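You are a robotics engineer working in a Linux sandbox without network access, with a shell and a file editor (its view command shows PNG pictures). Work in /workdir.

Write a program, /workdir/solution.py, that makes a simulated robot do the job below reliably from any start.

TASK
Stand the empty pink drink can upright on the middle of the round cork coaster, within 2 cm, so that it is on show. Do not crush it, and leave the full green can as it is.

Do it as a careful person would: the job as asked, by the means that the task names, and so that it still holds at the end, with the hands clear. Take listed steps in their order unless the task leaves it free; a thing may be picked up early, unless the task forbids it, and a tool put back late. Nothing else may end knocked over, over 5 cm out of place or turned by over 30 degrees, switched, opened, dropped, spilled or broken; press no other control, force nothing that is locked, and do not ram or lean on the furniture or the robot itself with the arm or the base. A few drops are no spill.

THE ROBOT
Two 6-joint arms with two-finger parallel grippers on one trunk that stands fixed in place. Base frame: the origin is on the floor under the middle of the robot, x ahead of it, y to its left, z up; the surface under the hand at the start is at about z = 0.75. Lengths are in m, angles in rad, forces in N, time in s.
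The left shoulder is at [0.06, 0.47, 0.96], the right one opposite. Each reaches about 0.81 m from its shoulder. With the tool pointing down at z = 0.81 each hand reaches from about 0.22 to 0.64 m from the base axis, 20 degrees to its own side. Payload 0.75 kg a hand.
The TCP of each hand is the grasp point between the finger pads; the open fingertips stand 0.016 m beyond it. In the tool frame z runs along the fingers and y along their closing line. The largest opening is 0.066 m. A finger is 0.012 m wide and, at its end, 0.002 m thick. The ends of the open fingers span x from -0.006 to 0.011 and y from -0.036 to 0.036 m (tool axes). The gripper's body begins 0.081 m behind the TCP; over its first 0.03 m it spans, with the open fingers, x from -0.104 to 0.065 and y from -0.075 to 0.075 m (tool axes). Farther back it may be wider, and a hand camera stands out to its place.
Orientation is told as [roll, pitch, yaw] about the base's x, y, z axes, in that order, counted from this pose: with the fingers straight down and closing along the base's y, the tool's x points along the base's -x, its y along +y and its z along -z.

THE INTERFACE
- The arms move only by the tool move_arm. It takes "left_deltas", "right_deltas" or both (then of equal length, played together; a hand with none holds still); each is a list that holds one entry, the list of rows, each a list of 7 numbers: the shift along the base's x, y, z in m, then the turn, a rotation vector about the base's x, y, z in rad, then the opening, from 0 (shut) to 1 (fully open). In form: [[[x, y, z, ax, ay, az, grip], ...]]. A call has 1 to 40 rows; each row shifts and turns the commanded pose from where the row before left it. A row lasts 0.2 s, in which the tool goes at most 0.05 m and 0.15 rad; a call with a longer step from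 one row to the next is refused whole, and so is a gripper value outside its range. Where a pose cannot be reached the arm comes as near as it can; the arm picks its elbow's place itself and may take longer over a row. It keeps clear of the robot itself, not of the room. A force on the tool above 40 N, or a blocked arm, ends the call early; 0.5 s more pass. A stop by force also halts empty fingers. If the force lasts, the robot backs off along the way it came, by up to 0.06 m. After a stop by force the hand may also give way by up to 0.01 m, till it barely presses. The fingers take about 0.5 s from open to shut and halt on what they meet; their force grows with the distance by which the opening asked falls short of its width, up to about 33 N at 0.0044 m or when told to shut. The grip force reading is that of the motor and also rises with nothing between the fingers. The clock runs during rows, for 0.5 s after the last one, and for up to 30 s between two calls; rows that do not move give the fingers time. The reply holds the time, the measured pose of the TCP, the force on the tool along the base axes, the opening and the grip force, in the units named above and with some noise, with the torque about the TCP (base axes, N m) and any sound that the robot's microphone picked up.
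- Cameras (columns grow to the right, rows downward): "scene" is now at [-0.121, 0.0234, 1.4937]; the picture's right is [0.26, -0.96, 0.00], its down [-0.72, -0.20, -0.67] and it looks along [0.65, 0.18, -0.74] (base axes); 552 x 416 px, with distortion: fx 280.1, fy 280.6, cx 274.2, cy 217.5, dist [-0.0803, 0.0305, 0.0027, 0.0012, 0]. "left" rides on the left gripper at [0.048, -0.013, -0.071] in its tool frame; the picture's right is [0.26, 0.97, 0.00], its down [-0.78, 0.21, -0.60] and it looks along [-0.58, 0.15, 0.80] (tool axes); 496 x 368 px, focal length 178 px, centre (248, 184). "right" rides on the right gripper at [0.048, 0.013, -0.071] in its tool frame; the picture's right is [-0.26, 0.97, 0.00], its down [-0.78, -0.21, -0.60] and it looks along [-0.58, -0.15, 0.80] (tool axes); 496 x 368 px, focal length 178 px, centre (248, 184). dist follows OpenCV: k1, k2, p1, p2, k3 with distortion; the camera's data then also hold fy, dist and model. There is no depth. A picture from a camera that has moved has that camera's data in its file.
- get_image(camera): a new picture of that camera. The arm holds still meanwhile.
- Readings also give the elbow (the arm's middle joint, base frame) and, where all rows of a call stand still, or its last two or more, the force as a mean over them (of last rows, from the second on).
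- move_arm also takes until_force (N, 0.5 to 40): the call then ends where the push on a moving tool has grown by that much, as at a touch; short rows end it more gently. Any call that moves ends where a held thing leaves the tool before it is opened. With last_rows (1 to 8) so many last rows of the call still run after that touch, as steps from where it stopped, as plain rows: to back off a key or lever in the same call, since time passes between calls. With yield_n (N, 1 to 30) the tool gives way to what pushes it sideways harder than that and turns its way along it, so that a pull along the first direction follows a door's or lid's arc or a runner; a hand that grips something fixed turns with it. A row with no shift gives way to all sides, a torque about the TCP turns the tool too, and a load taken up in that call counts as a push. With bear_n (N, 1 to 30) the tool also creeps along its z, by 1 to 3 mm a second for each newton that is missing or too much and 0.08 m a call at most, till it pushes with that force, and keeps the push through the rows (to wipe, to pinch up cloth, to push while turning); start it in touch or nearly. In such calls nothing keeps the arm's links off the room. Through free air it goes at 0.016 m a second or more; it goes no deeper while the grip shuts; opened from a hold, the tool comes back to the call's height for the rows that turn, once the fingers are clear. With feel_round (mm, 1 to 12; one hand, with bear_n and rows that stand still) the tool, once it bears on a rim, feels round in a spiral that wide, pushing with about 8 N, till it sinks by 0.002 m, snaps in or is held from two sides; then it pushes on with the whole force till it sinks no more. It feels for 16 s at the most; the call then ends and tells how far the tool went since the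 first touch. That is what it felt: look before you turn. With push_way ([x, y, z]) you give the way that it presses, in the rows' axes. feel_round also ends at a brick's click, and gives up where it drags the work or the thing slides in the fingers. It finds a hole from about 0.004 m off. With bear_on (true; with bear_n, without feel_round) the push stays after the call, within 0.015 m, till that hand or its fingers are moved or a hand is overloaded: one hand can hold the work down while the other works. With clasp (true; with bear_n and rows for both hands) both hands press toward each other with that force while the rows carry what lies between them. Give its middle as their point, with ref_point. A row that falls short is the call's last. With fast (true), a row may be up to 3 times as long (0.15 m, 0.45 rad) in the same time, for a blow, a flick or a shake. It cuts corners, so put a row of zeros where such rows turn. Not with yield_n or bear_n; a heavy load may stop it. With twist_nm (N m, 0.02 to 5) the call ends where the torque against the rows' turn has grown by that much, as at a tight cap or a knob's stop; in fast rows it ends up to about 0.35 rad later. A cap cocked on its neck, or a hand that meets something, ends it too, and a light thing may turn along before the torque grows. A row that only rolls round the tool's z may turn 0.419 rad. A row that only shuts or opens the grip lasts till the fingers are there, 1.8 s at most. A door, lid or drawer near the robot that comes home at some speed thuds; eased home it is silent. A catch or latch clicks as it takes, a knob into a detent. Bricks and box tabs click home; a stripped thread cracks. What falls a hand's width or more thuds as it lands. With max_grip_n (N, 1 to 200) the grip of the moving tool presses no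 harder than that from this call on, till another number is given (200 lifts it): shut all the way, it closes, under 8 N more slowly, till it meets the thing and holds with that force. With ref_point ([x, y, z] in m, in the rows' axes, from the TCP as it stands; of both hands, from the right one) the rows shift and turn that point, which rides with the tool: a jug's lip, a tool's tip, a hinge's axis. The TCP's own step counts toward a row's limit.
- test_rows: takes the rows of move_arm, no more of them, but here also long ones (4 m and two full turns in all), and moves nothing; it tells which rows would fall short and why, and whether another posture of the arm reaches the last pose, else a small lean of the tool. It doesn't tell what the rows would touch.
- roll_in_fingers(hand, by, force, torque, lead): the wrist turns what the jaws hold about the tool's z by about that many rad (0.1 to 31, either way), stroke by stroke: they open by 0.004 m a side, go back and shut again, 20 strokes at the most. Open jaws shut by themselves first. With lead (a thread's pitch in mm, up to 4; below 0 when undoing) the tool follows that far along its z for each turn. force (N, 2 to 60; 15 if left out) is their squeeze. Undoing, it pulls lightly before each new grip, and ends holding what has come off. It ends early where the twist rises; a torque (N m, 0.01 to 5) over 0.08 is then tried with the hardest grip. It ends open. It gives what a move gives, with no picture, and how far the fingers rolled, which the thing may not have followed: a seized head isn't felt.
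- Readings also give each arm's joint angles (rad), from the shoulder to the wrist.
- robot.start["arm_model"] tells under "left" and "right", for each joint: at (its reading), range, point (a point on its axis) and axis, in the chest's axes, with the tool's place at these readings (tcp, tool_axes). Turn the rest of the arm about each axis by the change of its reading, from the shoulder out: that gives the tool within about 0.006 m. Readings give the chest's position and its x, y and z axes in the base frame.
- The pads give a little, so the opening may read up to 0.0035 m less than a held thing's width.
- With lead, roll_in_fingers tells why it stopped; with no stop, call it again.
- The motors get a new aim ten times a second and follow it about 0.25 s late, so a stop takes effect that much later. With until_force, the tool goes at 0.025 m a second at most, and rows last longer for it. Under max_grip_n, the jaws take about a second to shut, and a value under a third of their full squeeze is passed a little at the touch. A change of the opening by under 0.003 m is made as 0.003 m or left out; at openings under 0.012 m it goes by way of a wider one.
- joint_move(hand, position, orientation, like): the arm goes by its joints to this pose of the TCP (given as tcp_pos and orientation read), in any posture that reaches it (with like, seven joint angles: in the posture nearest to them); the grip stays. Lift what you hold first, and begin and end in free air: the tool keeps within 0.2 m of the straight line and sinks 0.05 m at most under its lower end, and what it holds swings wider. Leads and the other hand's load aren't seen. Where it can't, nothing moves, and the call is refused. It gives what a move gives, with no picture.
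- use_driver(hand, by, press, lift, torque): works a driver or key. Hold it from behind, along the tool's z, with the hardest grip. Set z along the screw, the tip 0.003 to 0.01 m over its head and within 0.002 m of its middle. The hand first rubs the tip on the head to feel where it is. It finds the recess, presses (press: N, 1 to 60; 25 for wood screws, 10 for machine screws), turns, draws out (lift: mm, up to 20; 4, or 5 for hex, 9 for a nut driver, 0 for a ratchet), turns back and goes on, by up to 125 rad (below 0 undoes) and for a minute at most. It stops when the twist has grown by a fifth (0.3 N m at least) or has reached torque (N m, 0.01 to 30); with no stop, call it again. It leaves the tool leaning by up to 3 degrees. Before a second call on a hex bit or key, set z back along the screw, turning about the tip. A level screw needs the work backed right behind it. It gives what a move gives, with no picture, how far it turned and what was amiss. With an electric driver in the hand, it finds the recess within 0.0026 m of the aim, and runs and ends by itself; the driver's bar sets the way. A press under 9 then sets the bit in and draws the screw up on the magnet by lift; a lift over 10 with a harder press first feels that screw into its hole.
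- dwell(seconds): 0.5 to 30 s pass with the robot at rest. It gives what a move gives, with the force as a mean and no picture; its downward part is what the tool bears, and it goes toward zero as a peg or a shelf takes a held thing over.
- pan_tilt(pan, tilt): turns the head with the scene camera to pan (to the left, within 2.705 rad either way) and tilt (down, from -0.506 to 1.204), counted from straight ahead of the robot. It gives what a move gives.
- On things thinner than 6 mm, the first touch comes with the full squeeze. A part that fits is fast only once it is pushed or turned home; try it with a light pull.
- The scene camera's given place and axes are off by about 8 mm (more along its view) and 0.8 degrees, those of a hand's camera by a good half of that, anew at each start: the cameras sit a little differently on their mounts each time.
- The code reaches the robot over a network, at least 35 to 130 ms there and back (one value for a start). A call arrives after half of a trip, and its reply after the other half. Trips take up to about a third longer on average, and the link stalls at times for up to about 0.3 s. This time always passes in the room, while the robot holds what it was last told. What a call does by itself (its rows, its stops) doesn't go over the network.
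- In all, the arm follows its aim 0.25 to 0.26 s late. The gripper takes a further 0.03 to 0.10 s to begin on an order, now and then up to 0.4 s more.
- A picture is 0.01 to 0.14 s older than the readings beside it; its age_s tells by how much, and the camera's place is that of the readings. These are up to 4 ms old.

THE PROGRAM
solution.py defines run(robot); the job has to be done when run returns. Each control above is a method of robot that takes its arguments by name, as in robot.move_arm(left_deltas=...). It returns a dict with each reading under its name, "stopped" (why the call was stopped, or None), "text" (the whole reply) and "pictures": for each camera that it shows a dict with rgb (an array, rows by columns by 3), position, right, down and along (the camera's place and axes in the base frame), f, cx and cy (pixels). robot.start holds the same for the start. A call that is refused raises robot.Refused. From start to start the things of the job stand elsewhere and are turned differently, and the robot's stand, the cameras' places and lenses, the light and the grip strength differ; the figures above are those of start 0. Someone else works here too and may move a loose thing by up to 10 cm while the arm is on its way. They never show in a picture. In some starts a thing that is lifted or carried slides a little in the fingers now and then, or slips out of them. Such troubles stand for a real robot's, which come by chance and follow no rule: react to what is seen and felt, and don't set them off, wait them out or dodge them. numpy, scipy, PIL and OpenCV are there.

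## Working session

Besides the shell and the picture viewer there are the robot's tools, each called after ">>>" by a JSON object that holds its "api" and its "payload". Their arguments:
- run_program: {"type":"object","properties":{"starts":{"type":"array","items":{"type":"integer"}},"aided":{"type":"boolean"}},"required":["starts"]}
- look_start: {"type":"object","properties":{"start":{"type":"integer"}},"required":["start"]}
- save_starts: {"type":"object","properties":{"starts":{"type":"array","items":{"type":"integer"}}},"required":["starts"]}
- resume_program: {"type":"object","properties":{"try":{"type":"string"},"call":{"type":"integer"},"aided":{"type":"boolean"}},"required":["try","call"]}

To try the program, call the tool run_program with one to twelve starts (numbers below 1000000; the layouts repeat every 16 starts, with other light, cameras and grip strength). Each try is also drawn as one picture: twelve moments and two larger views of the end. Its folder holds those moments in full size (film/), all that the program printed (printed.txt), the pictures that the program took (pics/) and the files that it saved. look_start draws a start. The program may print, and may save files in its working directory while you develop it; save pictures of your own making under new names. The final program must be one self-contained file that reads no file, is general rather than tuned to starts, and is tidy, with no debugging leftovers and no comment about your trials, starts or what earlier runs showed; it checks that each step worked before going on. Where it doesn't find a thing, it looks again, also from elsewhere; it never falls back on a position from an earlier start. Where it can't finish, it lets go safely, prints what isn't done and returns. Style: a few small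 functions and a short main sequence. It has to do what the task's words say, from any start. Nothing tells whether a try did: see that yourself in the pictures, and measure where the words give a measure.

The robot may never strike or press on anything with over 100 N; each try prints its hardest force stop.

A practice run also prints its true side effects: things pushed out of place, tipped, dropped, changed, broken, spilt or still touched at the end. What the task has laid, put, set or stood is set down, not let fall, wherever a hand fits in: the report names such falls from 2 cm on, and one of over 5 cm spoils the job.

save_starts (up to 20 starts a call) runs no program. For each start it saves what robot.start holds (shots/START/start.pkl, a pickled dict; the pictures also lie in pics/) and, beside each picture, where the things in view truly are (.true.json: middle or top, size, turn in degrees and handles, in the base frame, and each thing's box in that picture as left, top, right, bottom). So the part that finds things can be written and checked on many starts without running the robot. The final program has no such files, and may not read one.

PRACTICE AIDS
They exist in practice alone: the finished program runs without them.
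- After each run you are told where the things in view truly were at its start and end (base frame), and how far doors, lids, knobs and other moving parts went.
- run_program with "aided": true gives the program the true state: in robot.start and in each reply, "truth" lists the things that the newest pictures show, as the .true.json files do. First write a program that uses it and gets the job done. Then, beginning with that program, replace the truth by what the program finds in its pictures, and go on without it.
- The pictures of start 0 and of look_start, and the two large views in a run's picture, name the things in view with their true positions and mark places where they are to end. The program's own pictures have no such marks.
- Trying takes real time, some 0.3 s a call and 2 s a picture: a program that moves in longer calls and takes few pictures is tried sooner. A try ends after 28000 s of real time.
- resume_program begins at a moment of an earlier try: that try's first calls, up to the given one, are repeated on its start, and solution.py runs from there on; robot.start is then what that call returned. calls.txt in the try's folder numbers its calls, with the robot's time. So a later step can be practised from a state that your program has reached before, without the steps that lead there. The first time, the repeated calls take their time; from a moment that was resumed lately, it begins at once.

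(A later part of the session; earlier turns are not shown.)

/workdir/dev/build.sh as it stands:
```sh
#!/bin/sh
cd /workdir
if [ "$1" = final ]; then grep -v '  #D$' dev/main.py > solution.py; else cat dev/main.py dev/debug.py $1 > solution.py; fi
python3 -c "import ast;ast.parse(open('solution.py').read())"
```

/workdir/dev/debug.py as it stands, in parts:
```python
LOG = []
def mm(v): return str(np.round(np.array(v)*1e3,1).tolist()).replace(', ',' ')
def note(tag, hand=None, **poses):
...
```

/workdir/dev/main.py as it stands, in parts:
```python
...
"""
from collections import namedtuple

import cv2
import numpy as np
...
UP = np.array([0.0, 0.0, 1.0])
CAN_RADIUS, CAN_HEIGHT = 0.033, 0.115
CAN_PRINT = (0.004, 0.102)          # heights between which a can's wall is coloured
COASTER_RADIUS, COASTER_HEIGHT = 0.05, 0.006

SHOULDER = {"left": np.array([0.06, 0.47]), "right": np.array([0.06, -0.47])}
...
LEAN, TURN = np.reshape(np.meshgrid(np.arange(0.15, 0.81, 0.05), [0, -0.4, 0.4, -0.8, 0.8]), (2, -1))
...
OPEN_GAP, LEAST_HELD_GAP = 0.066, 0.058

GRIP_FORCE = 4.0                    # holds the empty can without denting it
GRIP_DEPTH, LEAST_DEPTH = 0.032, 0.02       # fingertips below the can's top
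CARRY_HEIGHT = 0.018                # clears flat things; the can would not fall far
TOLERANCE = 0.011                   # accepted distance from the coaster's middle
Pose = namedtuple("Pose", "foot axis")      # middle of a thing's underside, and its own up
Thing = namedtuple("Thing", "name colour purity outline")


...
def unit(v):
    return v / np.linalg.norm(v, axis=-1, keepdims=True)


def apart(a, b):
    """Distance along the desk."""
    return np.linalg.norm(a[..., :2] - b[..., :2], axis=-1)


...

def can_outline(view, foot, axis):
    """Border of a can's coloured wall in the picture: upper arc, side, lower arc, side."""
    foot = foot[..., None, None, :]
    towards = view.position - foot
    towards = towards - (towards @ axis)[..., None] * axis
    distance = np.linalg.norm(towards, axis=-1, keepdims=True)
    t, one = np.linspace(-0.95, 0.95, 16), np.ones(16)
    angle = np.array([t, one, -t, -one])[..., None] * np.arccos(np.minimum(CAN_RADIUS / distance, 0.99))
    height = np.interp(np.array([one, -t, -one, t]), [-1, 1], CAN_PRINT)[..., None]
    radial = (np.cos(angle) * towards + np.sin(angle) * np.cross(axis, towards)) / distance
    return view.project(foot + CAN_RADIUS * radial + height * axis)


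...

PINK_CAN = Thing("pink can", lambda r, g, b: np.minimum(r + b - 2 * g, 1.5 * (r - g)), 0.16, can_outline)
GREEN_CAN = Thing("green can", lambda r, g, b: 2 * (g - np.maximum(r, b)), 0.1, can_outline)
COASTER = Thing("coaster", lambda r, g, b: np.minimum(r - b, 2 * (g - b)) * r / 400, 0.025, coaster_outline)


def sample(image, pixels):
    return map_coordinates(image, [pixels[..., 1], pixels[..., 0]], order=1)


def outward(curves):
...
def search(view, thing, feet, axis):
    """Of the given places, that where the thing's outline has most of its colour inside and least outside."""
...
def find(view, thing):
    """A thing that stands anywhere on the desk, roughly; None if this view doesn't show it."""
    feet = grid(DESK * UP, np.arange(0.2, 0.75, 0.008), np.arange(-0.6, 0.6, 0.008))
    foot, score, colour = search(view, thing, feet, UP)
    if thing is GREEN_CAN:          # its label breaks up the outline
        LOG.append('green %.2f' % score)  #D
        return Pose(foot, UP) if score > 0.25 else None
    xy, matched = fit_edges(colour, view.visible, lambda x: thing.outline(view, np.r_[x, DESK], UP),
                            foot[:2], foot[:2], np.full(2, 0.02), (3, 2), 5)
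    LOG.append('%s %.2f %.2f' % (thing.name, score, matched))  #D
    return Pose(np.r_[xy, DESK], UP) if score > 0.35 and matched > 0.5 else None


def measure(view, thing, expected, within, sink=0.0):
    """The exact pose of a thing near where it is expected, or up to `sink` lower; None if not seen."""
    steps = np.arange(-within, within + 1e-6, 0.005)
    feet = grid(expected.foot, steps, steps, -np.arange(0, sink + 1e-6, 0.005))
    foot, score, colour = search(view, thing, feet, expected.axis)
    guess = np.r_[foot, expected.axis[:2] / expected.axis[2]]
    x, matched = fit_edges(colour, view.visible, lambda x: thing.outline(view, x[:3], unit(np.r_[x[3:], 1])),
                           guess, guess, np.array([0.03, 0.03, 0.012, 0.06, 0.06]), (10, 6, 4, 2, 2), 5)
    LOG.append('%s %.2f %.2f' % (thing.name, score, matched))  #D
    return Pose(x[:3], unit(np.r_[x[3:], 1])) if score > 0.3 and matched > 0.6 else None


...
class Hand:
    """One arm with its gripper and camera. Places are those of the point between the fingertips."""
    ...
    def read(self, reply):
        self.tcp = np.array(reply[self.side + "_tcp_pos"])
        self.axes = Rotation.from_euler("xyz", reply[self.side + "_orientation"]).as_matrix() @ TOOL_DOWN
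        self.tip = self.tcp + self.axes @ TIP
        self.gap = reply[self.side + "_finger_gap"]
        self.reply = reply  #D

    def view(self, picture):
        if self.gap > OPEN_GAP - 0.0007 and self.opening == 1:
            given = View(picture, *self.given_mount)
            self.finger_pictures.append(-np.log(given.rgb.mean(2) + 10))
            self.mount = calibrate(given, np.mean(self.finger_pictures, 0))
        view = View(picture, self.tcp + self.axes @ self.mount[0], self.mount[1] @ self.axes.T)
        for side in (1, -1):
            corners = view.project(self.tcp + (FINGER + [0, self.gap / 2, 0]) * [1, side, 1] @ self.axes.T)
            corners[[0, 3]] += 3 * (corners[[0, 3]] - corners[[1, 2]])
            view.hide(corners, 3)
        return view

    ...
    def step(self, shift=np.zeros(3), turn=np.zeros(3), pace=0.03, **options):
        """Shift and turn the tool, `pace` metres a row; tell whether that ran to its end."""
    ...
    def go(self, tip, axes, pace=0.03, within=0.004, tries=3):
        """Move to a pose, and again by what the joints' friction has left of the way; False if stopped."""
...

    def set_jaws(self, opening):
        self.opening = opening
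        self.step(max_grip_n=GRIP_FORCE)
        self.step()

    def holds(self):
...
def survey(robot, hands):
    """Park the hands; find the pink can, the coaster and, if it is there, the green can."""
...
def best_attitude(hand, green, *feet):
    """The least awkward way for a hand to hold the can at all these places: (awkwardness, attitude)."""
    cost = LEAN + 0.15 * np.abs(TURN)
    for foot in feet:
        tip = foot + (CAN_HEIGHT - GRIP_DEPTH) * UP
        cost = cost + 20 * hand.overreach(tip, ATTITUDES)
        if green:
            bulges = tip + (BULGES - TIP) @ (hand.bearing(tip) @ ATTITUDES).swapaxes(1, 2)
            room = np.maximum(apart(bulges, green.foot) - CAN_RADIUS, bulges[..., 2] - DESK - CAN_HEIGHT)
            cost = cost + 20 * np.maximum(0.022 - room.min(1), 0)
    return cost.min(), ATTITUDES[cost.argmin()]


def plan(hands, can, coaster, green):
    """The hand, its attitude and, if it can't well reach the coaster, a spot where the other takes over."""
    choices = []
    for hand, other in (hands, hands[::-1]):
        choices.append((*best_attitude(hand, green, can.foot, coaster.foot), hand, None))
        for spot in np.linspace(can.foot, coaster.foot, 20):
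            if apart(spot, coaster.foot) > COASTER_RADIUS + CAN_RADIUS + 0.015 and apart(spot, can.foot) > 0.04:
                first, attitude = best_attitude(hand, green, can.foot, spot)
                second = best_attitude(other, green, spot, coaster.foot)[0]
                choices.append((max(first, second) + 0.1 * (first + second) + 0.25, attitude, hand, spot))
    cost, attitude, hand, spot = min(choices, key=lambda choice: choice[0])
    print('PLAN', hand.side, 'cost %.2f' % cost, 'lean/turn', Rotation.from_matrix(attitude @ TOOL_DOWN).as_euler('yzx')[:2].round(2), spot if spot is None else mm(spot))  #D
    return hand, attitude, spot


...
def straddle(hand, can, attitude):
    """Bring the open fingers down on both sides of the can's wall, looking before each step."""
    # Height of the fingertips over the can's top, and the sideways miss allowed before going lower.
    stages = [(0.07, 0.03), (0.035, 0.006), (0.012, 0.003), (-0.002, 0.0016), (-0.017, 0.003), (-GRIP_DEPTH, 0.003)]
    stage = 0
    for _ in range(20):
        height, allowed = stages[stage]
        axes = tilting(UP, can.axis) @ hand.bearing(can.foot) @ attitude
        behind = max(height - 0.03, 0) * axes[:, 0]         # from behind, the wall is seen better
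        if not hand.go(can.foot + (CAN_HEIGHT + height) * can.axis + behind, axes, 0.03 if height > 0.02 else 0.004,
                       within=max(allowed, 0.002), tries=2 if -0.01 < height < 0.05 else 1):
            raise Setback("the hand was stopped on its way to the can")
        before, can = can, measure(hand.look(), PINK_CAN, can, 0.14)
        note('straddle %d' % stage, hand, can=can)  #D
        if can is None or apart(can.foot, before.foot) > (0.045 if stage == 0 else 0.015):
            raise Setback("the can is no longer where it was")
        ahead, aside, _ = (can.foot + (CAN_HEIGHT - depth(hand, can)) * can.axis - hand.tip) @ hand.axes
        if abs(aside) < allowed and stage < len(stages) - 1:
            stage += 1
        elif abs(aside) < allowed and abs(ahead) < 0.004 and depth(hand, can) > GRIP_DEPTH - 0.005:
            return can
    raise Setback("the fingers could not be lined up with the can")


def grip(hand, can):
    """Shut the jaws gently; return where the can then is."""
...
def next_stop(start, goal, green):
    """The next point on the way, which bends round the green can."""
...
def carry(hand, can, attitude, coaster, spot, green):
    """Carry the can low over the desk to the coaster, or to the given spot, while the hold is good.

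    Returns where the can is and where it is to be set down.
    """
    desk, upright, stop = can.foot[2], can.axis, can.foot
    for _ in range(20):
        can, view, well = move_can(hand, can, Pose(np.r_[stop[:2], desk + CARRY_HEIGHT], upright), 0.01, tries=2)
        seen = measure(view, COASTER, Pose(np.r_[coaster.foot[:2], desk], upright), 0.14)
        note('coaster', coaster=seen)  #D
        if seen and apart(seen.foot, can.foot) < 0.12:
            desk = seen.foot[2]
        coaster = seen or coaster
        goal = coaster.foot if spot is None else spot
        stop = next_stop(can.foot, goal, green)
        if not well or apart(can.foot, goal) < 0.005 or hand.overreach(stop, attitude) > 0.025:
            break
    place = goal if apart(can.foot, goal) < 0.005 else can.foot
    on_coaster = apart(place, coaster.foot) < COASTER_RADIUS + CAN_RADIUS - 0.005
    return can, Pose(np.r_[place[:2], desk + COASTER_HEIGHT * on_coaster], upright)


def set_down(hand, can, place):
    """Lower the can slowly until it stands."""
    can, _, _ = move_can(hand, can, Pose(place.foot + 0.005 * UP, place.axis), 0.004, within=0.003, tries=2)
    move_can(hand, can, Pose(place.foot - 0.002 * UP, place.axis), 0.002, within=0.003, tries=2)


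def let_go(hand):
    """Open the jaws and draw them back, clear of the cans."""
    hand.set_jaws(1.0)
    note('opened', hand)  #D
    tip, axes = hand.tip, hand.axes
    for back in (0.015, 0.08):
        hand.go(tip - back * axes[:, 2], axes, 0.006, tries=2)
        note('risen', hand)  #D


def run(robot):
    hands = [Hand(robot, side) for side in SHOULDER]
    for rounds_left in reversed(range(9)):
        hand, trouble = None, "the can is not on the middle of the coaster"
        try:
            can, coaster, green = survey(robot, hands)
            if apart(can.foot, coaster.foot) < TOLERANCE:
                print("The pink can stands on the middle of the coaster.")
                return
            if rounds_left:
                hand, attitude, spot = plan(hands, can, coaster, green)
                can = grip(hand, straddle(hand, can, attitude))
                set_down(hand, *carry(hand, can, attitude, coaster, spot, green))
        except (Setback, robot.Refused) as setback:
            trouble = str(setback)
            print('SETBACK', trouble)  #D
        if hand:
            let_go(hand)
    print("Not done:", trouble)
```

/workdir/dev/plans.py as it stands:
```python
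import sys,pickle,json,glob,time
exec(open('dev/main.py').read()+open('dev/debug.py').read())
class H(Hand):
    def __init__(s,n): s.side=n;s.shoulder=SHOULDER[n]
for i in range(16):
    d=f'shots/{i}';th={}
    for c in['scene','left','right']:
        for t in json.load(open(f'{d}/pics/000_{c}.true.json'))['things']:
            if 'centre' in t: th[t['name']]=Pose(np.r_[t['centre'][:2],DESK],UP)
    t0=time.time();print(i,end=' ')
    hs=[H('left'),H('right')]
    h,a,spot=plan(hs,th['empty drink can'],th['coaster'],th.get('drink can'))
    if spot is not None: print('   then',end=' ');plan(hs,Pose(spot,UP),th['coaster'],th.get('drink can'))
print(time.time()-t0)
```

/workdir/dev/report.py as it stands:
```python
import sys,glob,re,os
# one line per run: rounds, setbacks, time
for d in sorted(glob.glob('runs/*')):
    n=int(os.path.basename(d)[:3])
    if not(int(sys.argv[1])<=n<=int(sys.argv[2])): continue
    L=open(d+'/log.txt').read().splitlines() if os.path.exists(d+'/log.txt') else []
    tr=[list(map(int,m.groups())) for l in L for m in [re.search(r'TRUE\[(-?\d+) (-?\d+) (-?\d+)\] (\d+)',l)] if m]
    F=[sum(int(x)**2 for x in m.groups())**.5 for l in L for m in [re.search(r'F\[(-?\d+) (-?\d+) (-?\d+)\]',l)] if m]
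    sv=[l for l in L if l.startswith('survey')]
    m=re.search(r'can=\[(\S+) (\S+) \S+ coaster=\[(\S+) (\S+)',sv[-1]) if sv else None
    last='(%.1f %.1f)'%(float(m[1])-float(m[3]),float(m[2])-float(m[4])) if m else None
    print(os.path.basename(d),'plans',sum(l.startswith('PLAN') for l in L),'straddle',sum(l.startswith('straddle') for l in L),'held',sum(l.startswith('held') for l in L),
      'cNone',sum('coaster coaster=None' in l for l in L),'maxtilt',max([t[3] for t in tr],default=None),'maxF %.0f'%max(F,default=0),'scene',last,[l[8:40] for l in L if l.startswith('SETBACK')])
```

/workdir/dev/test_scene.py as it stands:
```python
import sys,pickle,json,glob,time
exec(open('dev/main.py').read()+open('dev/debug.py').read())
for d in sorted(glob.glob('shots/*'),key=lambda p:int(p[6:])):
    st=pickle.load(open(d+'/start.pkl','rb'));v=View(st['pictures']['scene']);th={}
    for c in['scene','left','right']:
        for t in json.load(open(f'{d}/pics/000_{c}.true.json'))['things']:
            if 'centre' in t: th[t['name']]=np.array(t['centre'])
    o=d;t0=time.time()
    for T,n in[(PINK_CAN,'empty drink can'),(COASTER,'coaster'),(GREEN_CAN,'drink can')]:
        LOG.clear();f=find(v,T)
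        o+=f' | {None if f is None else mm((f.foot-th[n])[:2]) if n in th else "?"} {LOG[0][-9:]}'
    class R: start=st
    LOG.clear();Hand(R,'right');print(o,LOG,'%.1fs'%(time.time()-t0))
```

View /workdir/dev/m.png

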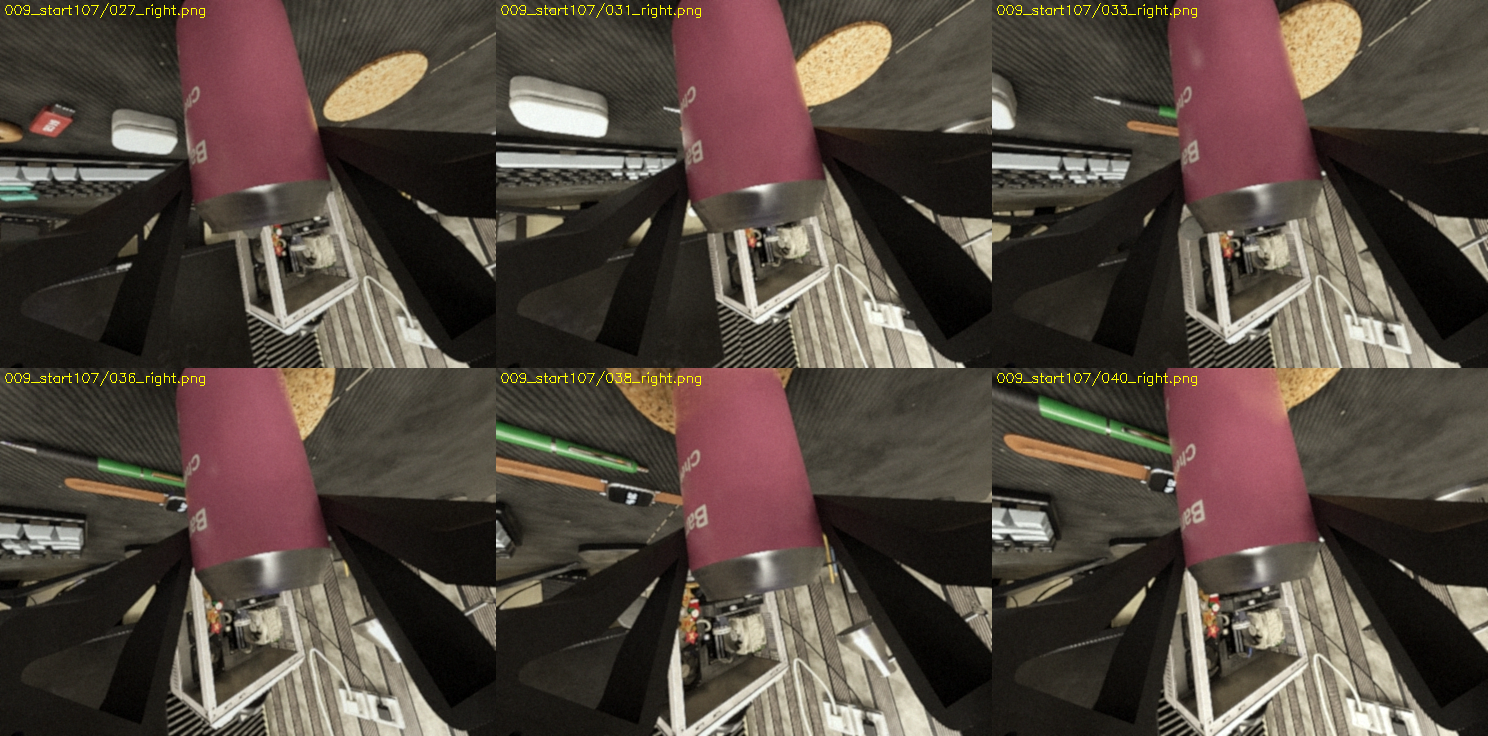

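```bash
cd /workdir && for s in 101 103 106 109 99; do echo == $s; grep -E '^(coaster|held|PLAN|opened)' runs/009_start$s/log.txt | sed -E 's/^held can=(\[[^]]*\]).*(TRUE[^|]*)\| pink can/   held \1 \2/; s/^coaster coaster=/C/' | awk '/^C/{print p, $0; next} /held/{p=$0; next} /opened/{n++; if(n>=2||p)exit} /PLAN/{print}' | cut -c1-150; done
```

```text
== 101
PLAN right cost 0.72 lean/turn [-0.3  0. ] [469.5 -9.9 750.0]
PLAN right cost 0.78 lean/turn [-0.3  0. ] [475.7 -13.0 750.0]
   held [522.8 -199.4 764.3] TRUE[515 -204 822] 4  0.93 1.00 CNone | coaster 0.00 0.00
   held [512.9 -149.1 771.8] TRUE[509 -152 830] 1  0.93 1.00 CNone | coaster 0.24 0.31
   held [498.6 -98.7 768.3] TRUE[495 -102 826] 0  0.92 1.00 C[422.5 184.2 746.5]/[-0.8 1.1] | coaster 0.96 0.83
   held [488.1 -52.8 766.3] TRUE[485 -56 824] 0  0.93 1.00 C[427.7 189.8 746.3]/[-2.3 0.7] | coaster 0.99 1.00
   held [476.5 -11.7 766.7] TRUE[474 -15 824] 1  0.92 1.00 C[429.9 190.1 748.3]/[-2.8 0.7] | coaster 1.00 1.00
== 103
PLAN right cost 0.15 lean/turn [-0.15  0.  ] None
   held [386.4 -256.5 764.9] TRUE[384 -252 825] 4  0.64 0.95 C[541.7 -7.3 749.0]/[28.2 1.0] | coaster 0.52 0.89
   held [413.5 -212.1 765.9] TRUE[414 -205 826] 1  0.71 0.97 C[551.9 -17.3 749.4]/[33.4 0.0] | coaster 0.51 0.81
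   held [443.6 -170.5 762.2] TRUE[444 -163 823] 0  0.68 0.95 C[441.0 -103.7 745.0]/[3.0 1.2] | coaster 0.93 1.00
   held [441.9 -119.4 763.8] TRUE[441 -111 824] 0  0.62 0.97 C[443.9 -104.2 746.3]/[1.9 0.6] | coaster 0.82 1.00
   held [443.7 -105.2 764.6] TRUE[443 -97 825] 0  0.53 0.97 C[444.5 -104.5 746.2]/[1.6 1.5] | coaster 0.84 1.00
== 106
PLAN right cost 0.50 lean/turn [-0.5  0. ] None
PLAN right cost 0.80 lean/turn [-0.8  0. ] None
   held [583.0 -7.5 760.0] TRUE[578 -9 814] 2  0.96 0.93 CNone | coaster 0.00 0.00
   held [538.3 14.0 772.5] TRUE[535 13 826] 1  0.97 0.95 CNone | coaster 0.00 0.00
   held [493.0 34.6 770.8] TRUE[490 33 824] 1  0.96 0.91 C[428.5 94.4 746.8]/[-0.1 17.8] | coaster 0.77 0.64
   held [458.5 71.8 776.1] TRUE[454 69 829] 1  0.98 0.98 CNone | coaster 0.34 0.47
   held [427.4 94.5 764.6] TRUE[424 92 818] 1  0.97 0.98 C[432.6 62.8 750.6]/[-0.7 -2.8] | coaster 0.70 0.78
   held [437.7 69.8 773.1] TRUE[432 63 826] 4  0.82 0.93 C[433.6 60.6 752.9]/[0.2 -2.0] | coaster 0.77 1.00
   held [436.7 61.2 779.4] TRUE[433 58 833] 0  0.94 0.93 C[432.3 61.5 752.6]/[0.2 -1.7] | coaster 0.70 1.00
== 109
PLAN right cost 0.55 lean/turn [-0.2  0. ] [428.8 -4.0 750.0]
   held [420.3 -125.0 767.3] TRUE[424 -127 823] 2  0.86 0.97 C[493.5 113.7 752.9]/[4.1 12.9] | coaster 0.47 0.73
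   held [425.1 -73.9 772.5] TRUE[431 -74 828] 0  0.84 0.98 CNone | coaster 0.29 0.36
   held [425.4 -24.8 766.8] TRUE[432 -24 821] 0  0.84 0.95 CNone | coaster 0.34 0.30
   held [429.2 -4.0 768.5] TRUE[435 -3 823] 1  0.84 0.95 CNone | coaster 0.31 0.38
== 99
PLAN right cost 0.48 lean/turn [-0.2  0. ] [408.2 4.4 750.0]
   held [443.2 -65.1 756.4] TRUE[436 -58 816] 1  0.76 0.92 CNone | coaster 0.54 0.42
   held [422.6 -18.3 769.7] TRUE[414 -11 830] 1  0.75 0.95 C[336.5 176.9 728.6]/[-2.8 3.8] | coaster 0.94 1.00
   held [408.8 6.4 765.1] TRUE[400 14 825] 0  0.76 0.93 C[339.8 175.2 733.7]/[-3.4 4.1] | coaster 0.97 1.00
```

```bash
cd /workdir && python3 - <<'EOF'
s=open('dev/main.py').read()
def rep(a,b):
    global s
    assert s.count(a)==1,(s.count(a),a)
    s=s.replace(a,b)
rep('''CAN_PRINT = (0.004, 0.102)          # heights between which a can's wall is coloured
''','''PINK_BAND, GREEN_BAND = (0.004, 0.102), (0.004, 0.115)      # heights between which the cans are coloured
''')
rep('from collections import namedtuple\n','from collections import namedtuple\nfrom functools import partial\n')
rep('def can_outline(view, foot, axis):','def can_outline(band, view, foot, axis):')
rep('[-1, 1], CAN_PRINT)','[-1, 1], band)')
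rep('''Thing = namedtuple("Thing", "name colour purity outline")
''','''Thing = namedtuple("Thing", "name colour purity outline sway least_score least_match")
''')
a=s.index('PINK_CAN = Thing');b=s.index('def sample(')
s=s[:a]+'''PINK_CAN = Thing("pink can", lambda r, g, b: np.minimum(r + b - 2 * g, 1.5 * (r - g)), 0.16,
                 partial(can_outline, PINK_BAND), 0.06, 0.3, 0.6)
GREEN_CAN = Thing("green can", lambda r, g, b: 2 * (g - np.maximum(r, b)), 0.1,
                  partial(can_outline, GREEN_BAND), 0.06, 0.25, 0.0)
COASTER = Thing("coaster", lambda r, g, b: np.minimum(r - b, 2 * (g - b)) * r / 400, 0.025,
                coaster_outline, 0.015, 0.6, 0.8)


'''+s[b:]
rep('''np.array([0.03, 0.03, 0.012, 0.06, 0.06]), (10, 6, 4, 2, 2), 5)
    LOG.append('%s %.2f %.2f' % (thing.name, score, matched))  #D
    return Pose(x[:3], unit(np.r_[x[3:], 1])) if score > 0.3 and matched > 0.6 else None
''','''np.r_[0.03, 0.03, 0.012, thing.sway, thing.sway], (10, 6, 4, 2, 2), 5)
    LOG.append('%s %.2f %.2f' % (thing.name, score, matched))  #D
    pose = Pose(x[:3], unit(np.r_[x[3:], 1]))
    likely = np.linalg.norm(pose.axis - expected.axis) < 6 * thing.sway
    return pose if likely and score > thing.least_score and matched > thing.least_match else None
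''')
rep("if score > 0.25 else None","if score > thing.least_score else None")
rep('''    def set_jaws(self, opening):
        self.opening = opening
        self.step(max_grip_n=GRIP_FORCE)
        self.step()
''','''    def set_jaws(self, opening, force=GRIP_FORCE):
        self.opening = opening
        self.step(max_grip_n=force)
        self.step()

    def is_open(self):
        return self.opening == 1 and self.gap > OPEN_GAP - 0.0007

    def open_jaws(self):
        """The jaws leave out very small changes: if they stay on the can, nip it a little and try again."""
        self.set_jaws(1.0)
        for force in NIP_FORCES:
            if not self.is_open():
                print('NIP', force, self.gap)  #D
                self.set_jaws(0.0, force)
                self.set_jaws(1.0)
        return self.is_open()
''')
rep("if self.gap > OPEN_GAP - 0.0007 and self.opening == 1:","if self.is_open():")
rep('''GRIP_FORCE = 4.0                    # holds the empty can without denting it
''','''GRIP_FORCE, NIP_FORCES = 5, (8, 10, 12, 14)     # all too weak to dent the empty can
''')
rep("CARRY_HEIGHT = 0.018 ","CARRY_HEIGHT = 0.021 ")
rep("cost = LEAN + 0.15 * np.abs(TURN)","cost = LEAN + 3 * np.maximum(LEAN - 0.5, 0) + 0.15 * np.abs(TURN)")
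rep("(0.045 if stage == 0 else 0.015)","(0.04 if stage == 0 else 0.015)")
rep('''Pose(np.r_[stop[:2], desk + CARRY_HEIGHT], upright), 0.01, tries=2)''','''Pose(np.r_[stop[:2], desk + CARRY_HEIGHT], upright), 0.01)''')
rep('''        stop = next_stop(can.foot, goal, green)
        if not well''','''        if can.foot[2] > desk + 0.6 * CARRY_HEIGHT:
            stop = next_stop(can.foot, goal, green)
        if not well''')
a=s.index('def let_go(')
s=s[:a]+'''def let_go(hand):
    """Open the jaws and draw them back, clear of the cans; tell whether they opened."""
    if not hand.open_jaws():
        return False
    note('opened', hand)  #D
    tip, axes = hand.tip, hand.axes
    for back in (0.015, 0.08):
        hand.go(tip - back * axes[:, 2], axes, 0.006, tries=2)
        note('risen', hand)  #D
    return True


def transfer(hand, attitude, can, coaster, spot, green):
    """Take the can and stand it on the coaster or the spot. The places are those of the survey."""
    held = grip(hand, straddle(hand, can, attitude))
    shift = held.foot - can.foot        # how this arm's readings differ from the survey
    coaster, spot, green = (thing and Pose(thing.foot + shift, UP) for thing in (coaster, spot, green))
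    set_down(hand, *carry(hand, held, attitude, coaster, spot, green))


def run(robot):
    hands = [Hand(robot, side) for side in SHOULDER]
    for rounds_left in reversed(range(9)):
        hand, trouble = None, "the can is not on the middle of the coaster"
        try:
            can, coaster, green = survey(robot, hands)
            if apart(can.foot, coaster.foot) < TOLERANCE:
                print("The pink can stands on the middle of the coaster.")
                return
            if rounds_left:
                hand, attitude, spot = plan(hands, can, coaster, green)
                transfer(hand, attitude, can, coaster, spot, green)
        except (Setback, robot.Refused) as setback:
            trouble = str(setback)
            print('SETBACK', trouble)  #D
        if hand and not let_go(hand):
            trouble = "the jaws would not open"
            break
    print("Not done:", trouble)
'''
rep("attitude, hand, spot))","attitude, hand, Pose(spot, UP)))")
rep("spot if spot is None else mm(spot))","spot and mm(spot.foot))")
rep("goal = coaster.foot if spot is None else spot","goal = (spot or coaster).foot")
open('dev/main.py','w').write(s)
EOF
sed -i 's/Pose(spot,UP)/spot/' dev/plans.py; python3 dev/plans.py | cut -c1-70; python3 dev/test_scene.py | cut -c1-125
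```

```text
0 PLAN right cost 0.40 lean/turn [-0.4  0. ] None
1 PLAN left cost 0.15 lean/turn [-0.15  0.  ] None
2 PLAN left cost 0.19 lean/turn [-0.15  0.  ] None
3 PLAN left cost 0.48 lean/turn [-0.45  0.  ] None
4 PLAN left cost 0.15 lean/turn [-0.15  0.  ] None
5 PLAN right cost 0.72 lean/turn [-0.3  0. ] [469.9 -12.3 750.0]
   then PLAN left cost 0.40 lean/turn [-0.4  0. ] None
6 PLAN left cost 0.20 lean/turn [-0.2  0. ] None
7 PLAN right cost 0.21 lean/turn [-0.15  0.4 ] None
8 PLAN left cost 0.15 lean/turn [-0.15  0.  ] None
9 PLAN left cost 0.15 lean/turn [-0.15  0.  ] None
10 PLAN right cost 0.50 lean/turn [-0.45  0.  ] None
11 PLAN right cost 0.83 lean/turn [-0.3  0. ] [479.1 -27.1 750.0]
   then PLAN left cost 0.50 lean/turn [-0.5  0. ] None
12 PLAN left cost 0.15 lean/turn [-0.15  0.  ] None
13 PLAN right cost 0.66 lean/turn [-0.25  0.  ] [450.3 -16.3 750.0]
   then PLAN left cost 0.35 lean/turn [-0.35  0.  ] None
14 PLAN left cost 0.15 lean/turn [-0.15  0.  ] None
15 PLAN left cost 0.15 lean/turn [-0.15  0.  ] None
0.005321502685546875
shots/0 | [6.7 25.6] 0.69 0.81 | [5.4 21.3] 1.00 0.95 | [9.0 26.0] reen 0.60 ['cal 0.94 [0.0 -1.7 -2.6]'] 0.7s
shots/1 | [-17.6 6.3] 0.68 0.86 | [-18.4 4.0] 1.00 0.95 | ? reen 0.66 ['cal 0.94 [0.4 -3.5 -2.6]'] 0.6s
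shots/2 | [10.9 -7.9] 0.70 0.86 | [13.0 -3.8] 0.97 1.00 | [9.0 -14.0] reen 0.66 ['cal 0.92 [3.1 4.3 4.4]'] 0.6s
shots/3 | [-2.4 -3.1] 0.62 0.84 | [-4.8 -2.1] 0.98 1.00 | [1.0 -8.0] reen 0.68 ['cal 0.97 [0.7 5.2 2.1]'] 0.7s
shots/4 | [-9.8 -5.9] 0.64 0.86 | [-16.8 -9.7] 1.00 0.92 | [-7.0 -6.0] reen 0.65 ['cal 0.94 [-0.9 4.8 3.8]'] 0.6s
shots/5 | [-0.9 18.1] 0.75 0.86 | [-6.3 16.5] 0.99 1.00 | [4.0 16.0] reen 0.65 ['cal 0.96 [3.6 2.1 -7.4]'] 0.6s
shots/6 | [16.0 8.3] 0.72 0.91 | [8.6 10.2] 1.00 1.00 | ? reen 0.70 ['cal 0.99 [-2.9 -0.7 -2.0]'] 0.6s
shots/7 | [11.7 -18.7] 0.67 0.84 | [8.3 -16.6] 0.99 1.00 | [17.0 -24.0] reen 0.59 ['cal 0.85 [-4.7 1.5 2.8]'] 0.6s
shots/8 | [-4.6 -3.4] 0.63 0.83 | [-6.9 -0.3] 1.00 1.00 | [-1.0 -13.0] reen 0.68 ['cal 0.96 [6.2 -0.1 -7.5]'] 0.6s
shots/9 | [-1.2 -10.3] 0.67 0.77 | [-7.3 -11.7] 1.00 0.98 | [9.0 -15.0] reen 0.67 ['cal 0.97 [2.7 1.2 -0.6]'] 0.6s
shots/10 | [-2.8 -12.2] 0.70 0.84 | [-5.8 -11.1] 1.00 1.00 | [-3.0 -14.0] reen 0.63 ['cal 0.97 [-2.9 2.4 -6.2]'] 0.6s
shots/11 | [16.6 12.4] 0.73 0.91 | [13.2 16.8] 0.99 1.00 | [15.0 11.0] reen 0.62 ['cal 0.94 [-10.2 -1.1 4.2]'] 0.6s
shots/12 | [11.7 -7.9] 0.70 0.83 | [7.3 -6.9] 0.99 1.00 | [17.0 -15.0] reen 0.63 ['cal 0.94 [0.4 -0.0 1.1]'] 0.6s
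shots/13 | [11.9 2.5] 0.71 0.83 | [10.8 1.3] 0.99 1.00 | [14.0 0.0] reen 0.59 ['cal 0.93 [1.8 3.6 -3.7]'] 0.6s
shots/14 | [12.9 -6.2] 0.69 0.84 | [10.3 -6.1] 1.00 1.00 | [17.0 -6.0] reen 0.55 ['cal 0.97 [-6.1 1.2 4.5]'] 0.6s
shots/15 | [5.8 -3.0] 0.74 0.84 | [3.8 -0.1] 0.99 1.00 | [9.0 -9.0] reen 0.69 ['cal 0.90 [0.4 -7.6 4.2]'] 0.6s
```

```bash
cd /workdir && dev/build.sh && cat >> dev/debug.py <<'EOF'
EOF
python3 - <<'EOF'
s=open('/workdir/dev/report.py').read()
s=s.replace("'maxtilt'","'nip',[l.split()[1] for l in L if l.startswith('NIP')],'mingap',min([float(m[1]) for l in L for m in [re.search(r'gap ([0-9.]+)/',l)] if m],default=None),'maxtilt'")
open('/workdir/dev/report.py','w').write(s)
EOF
```

```text
(no output)
```

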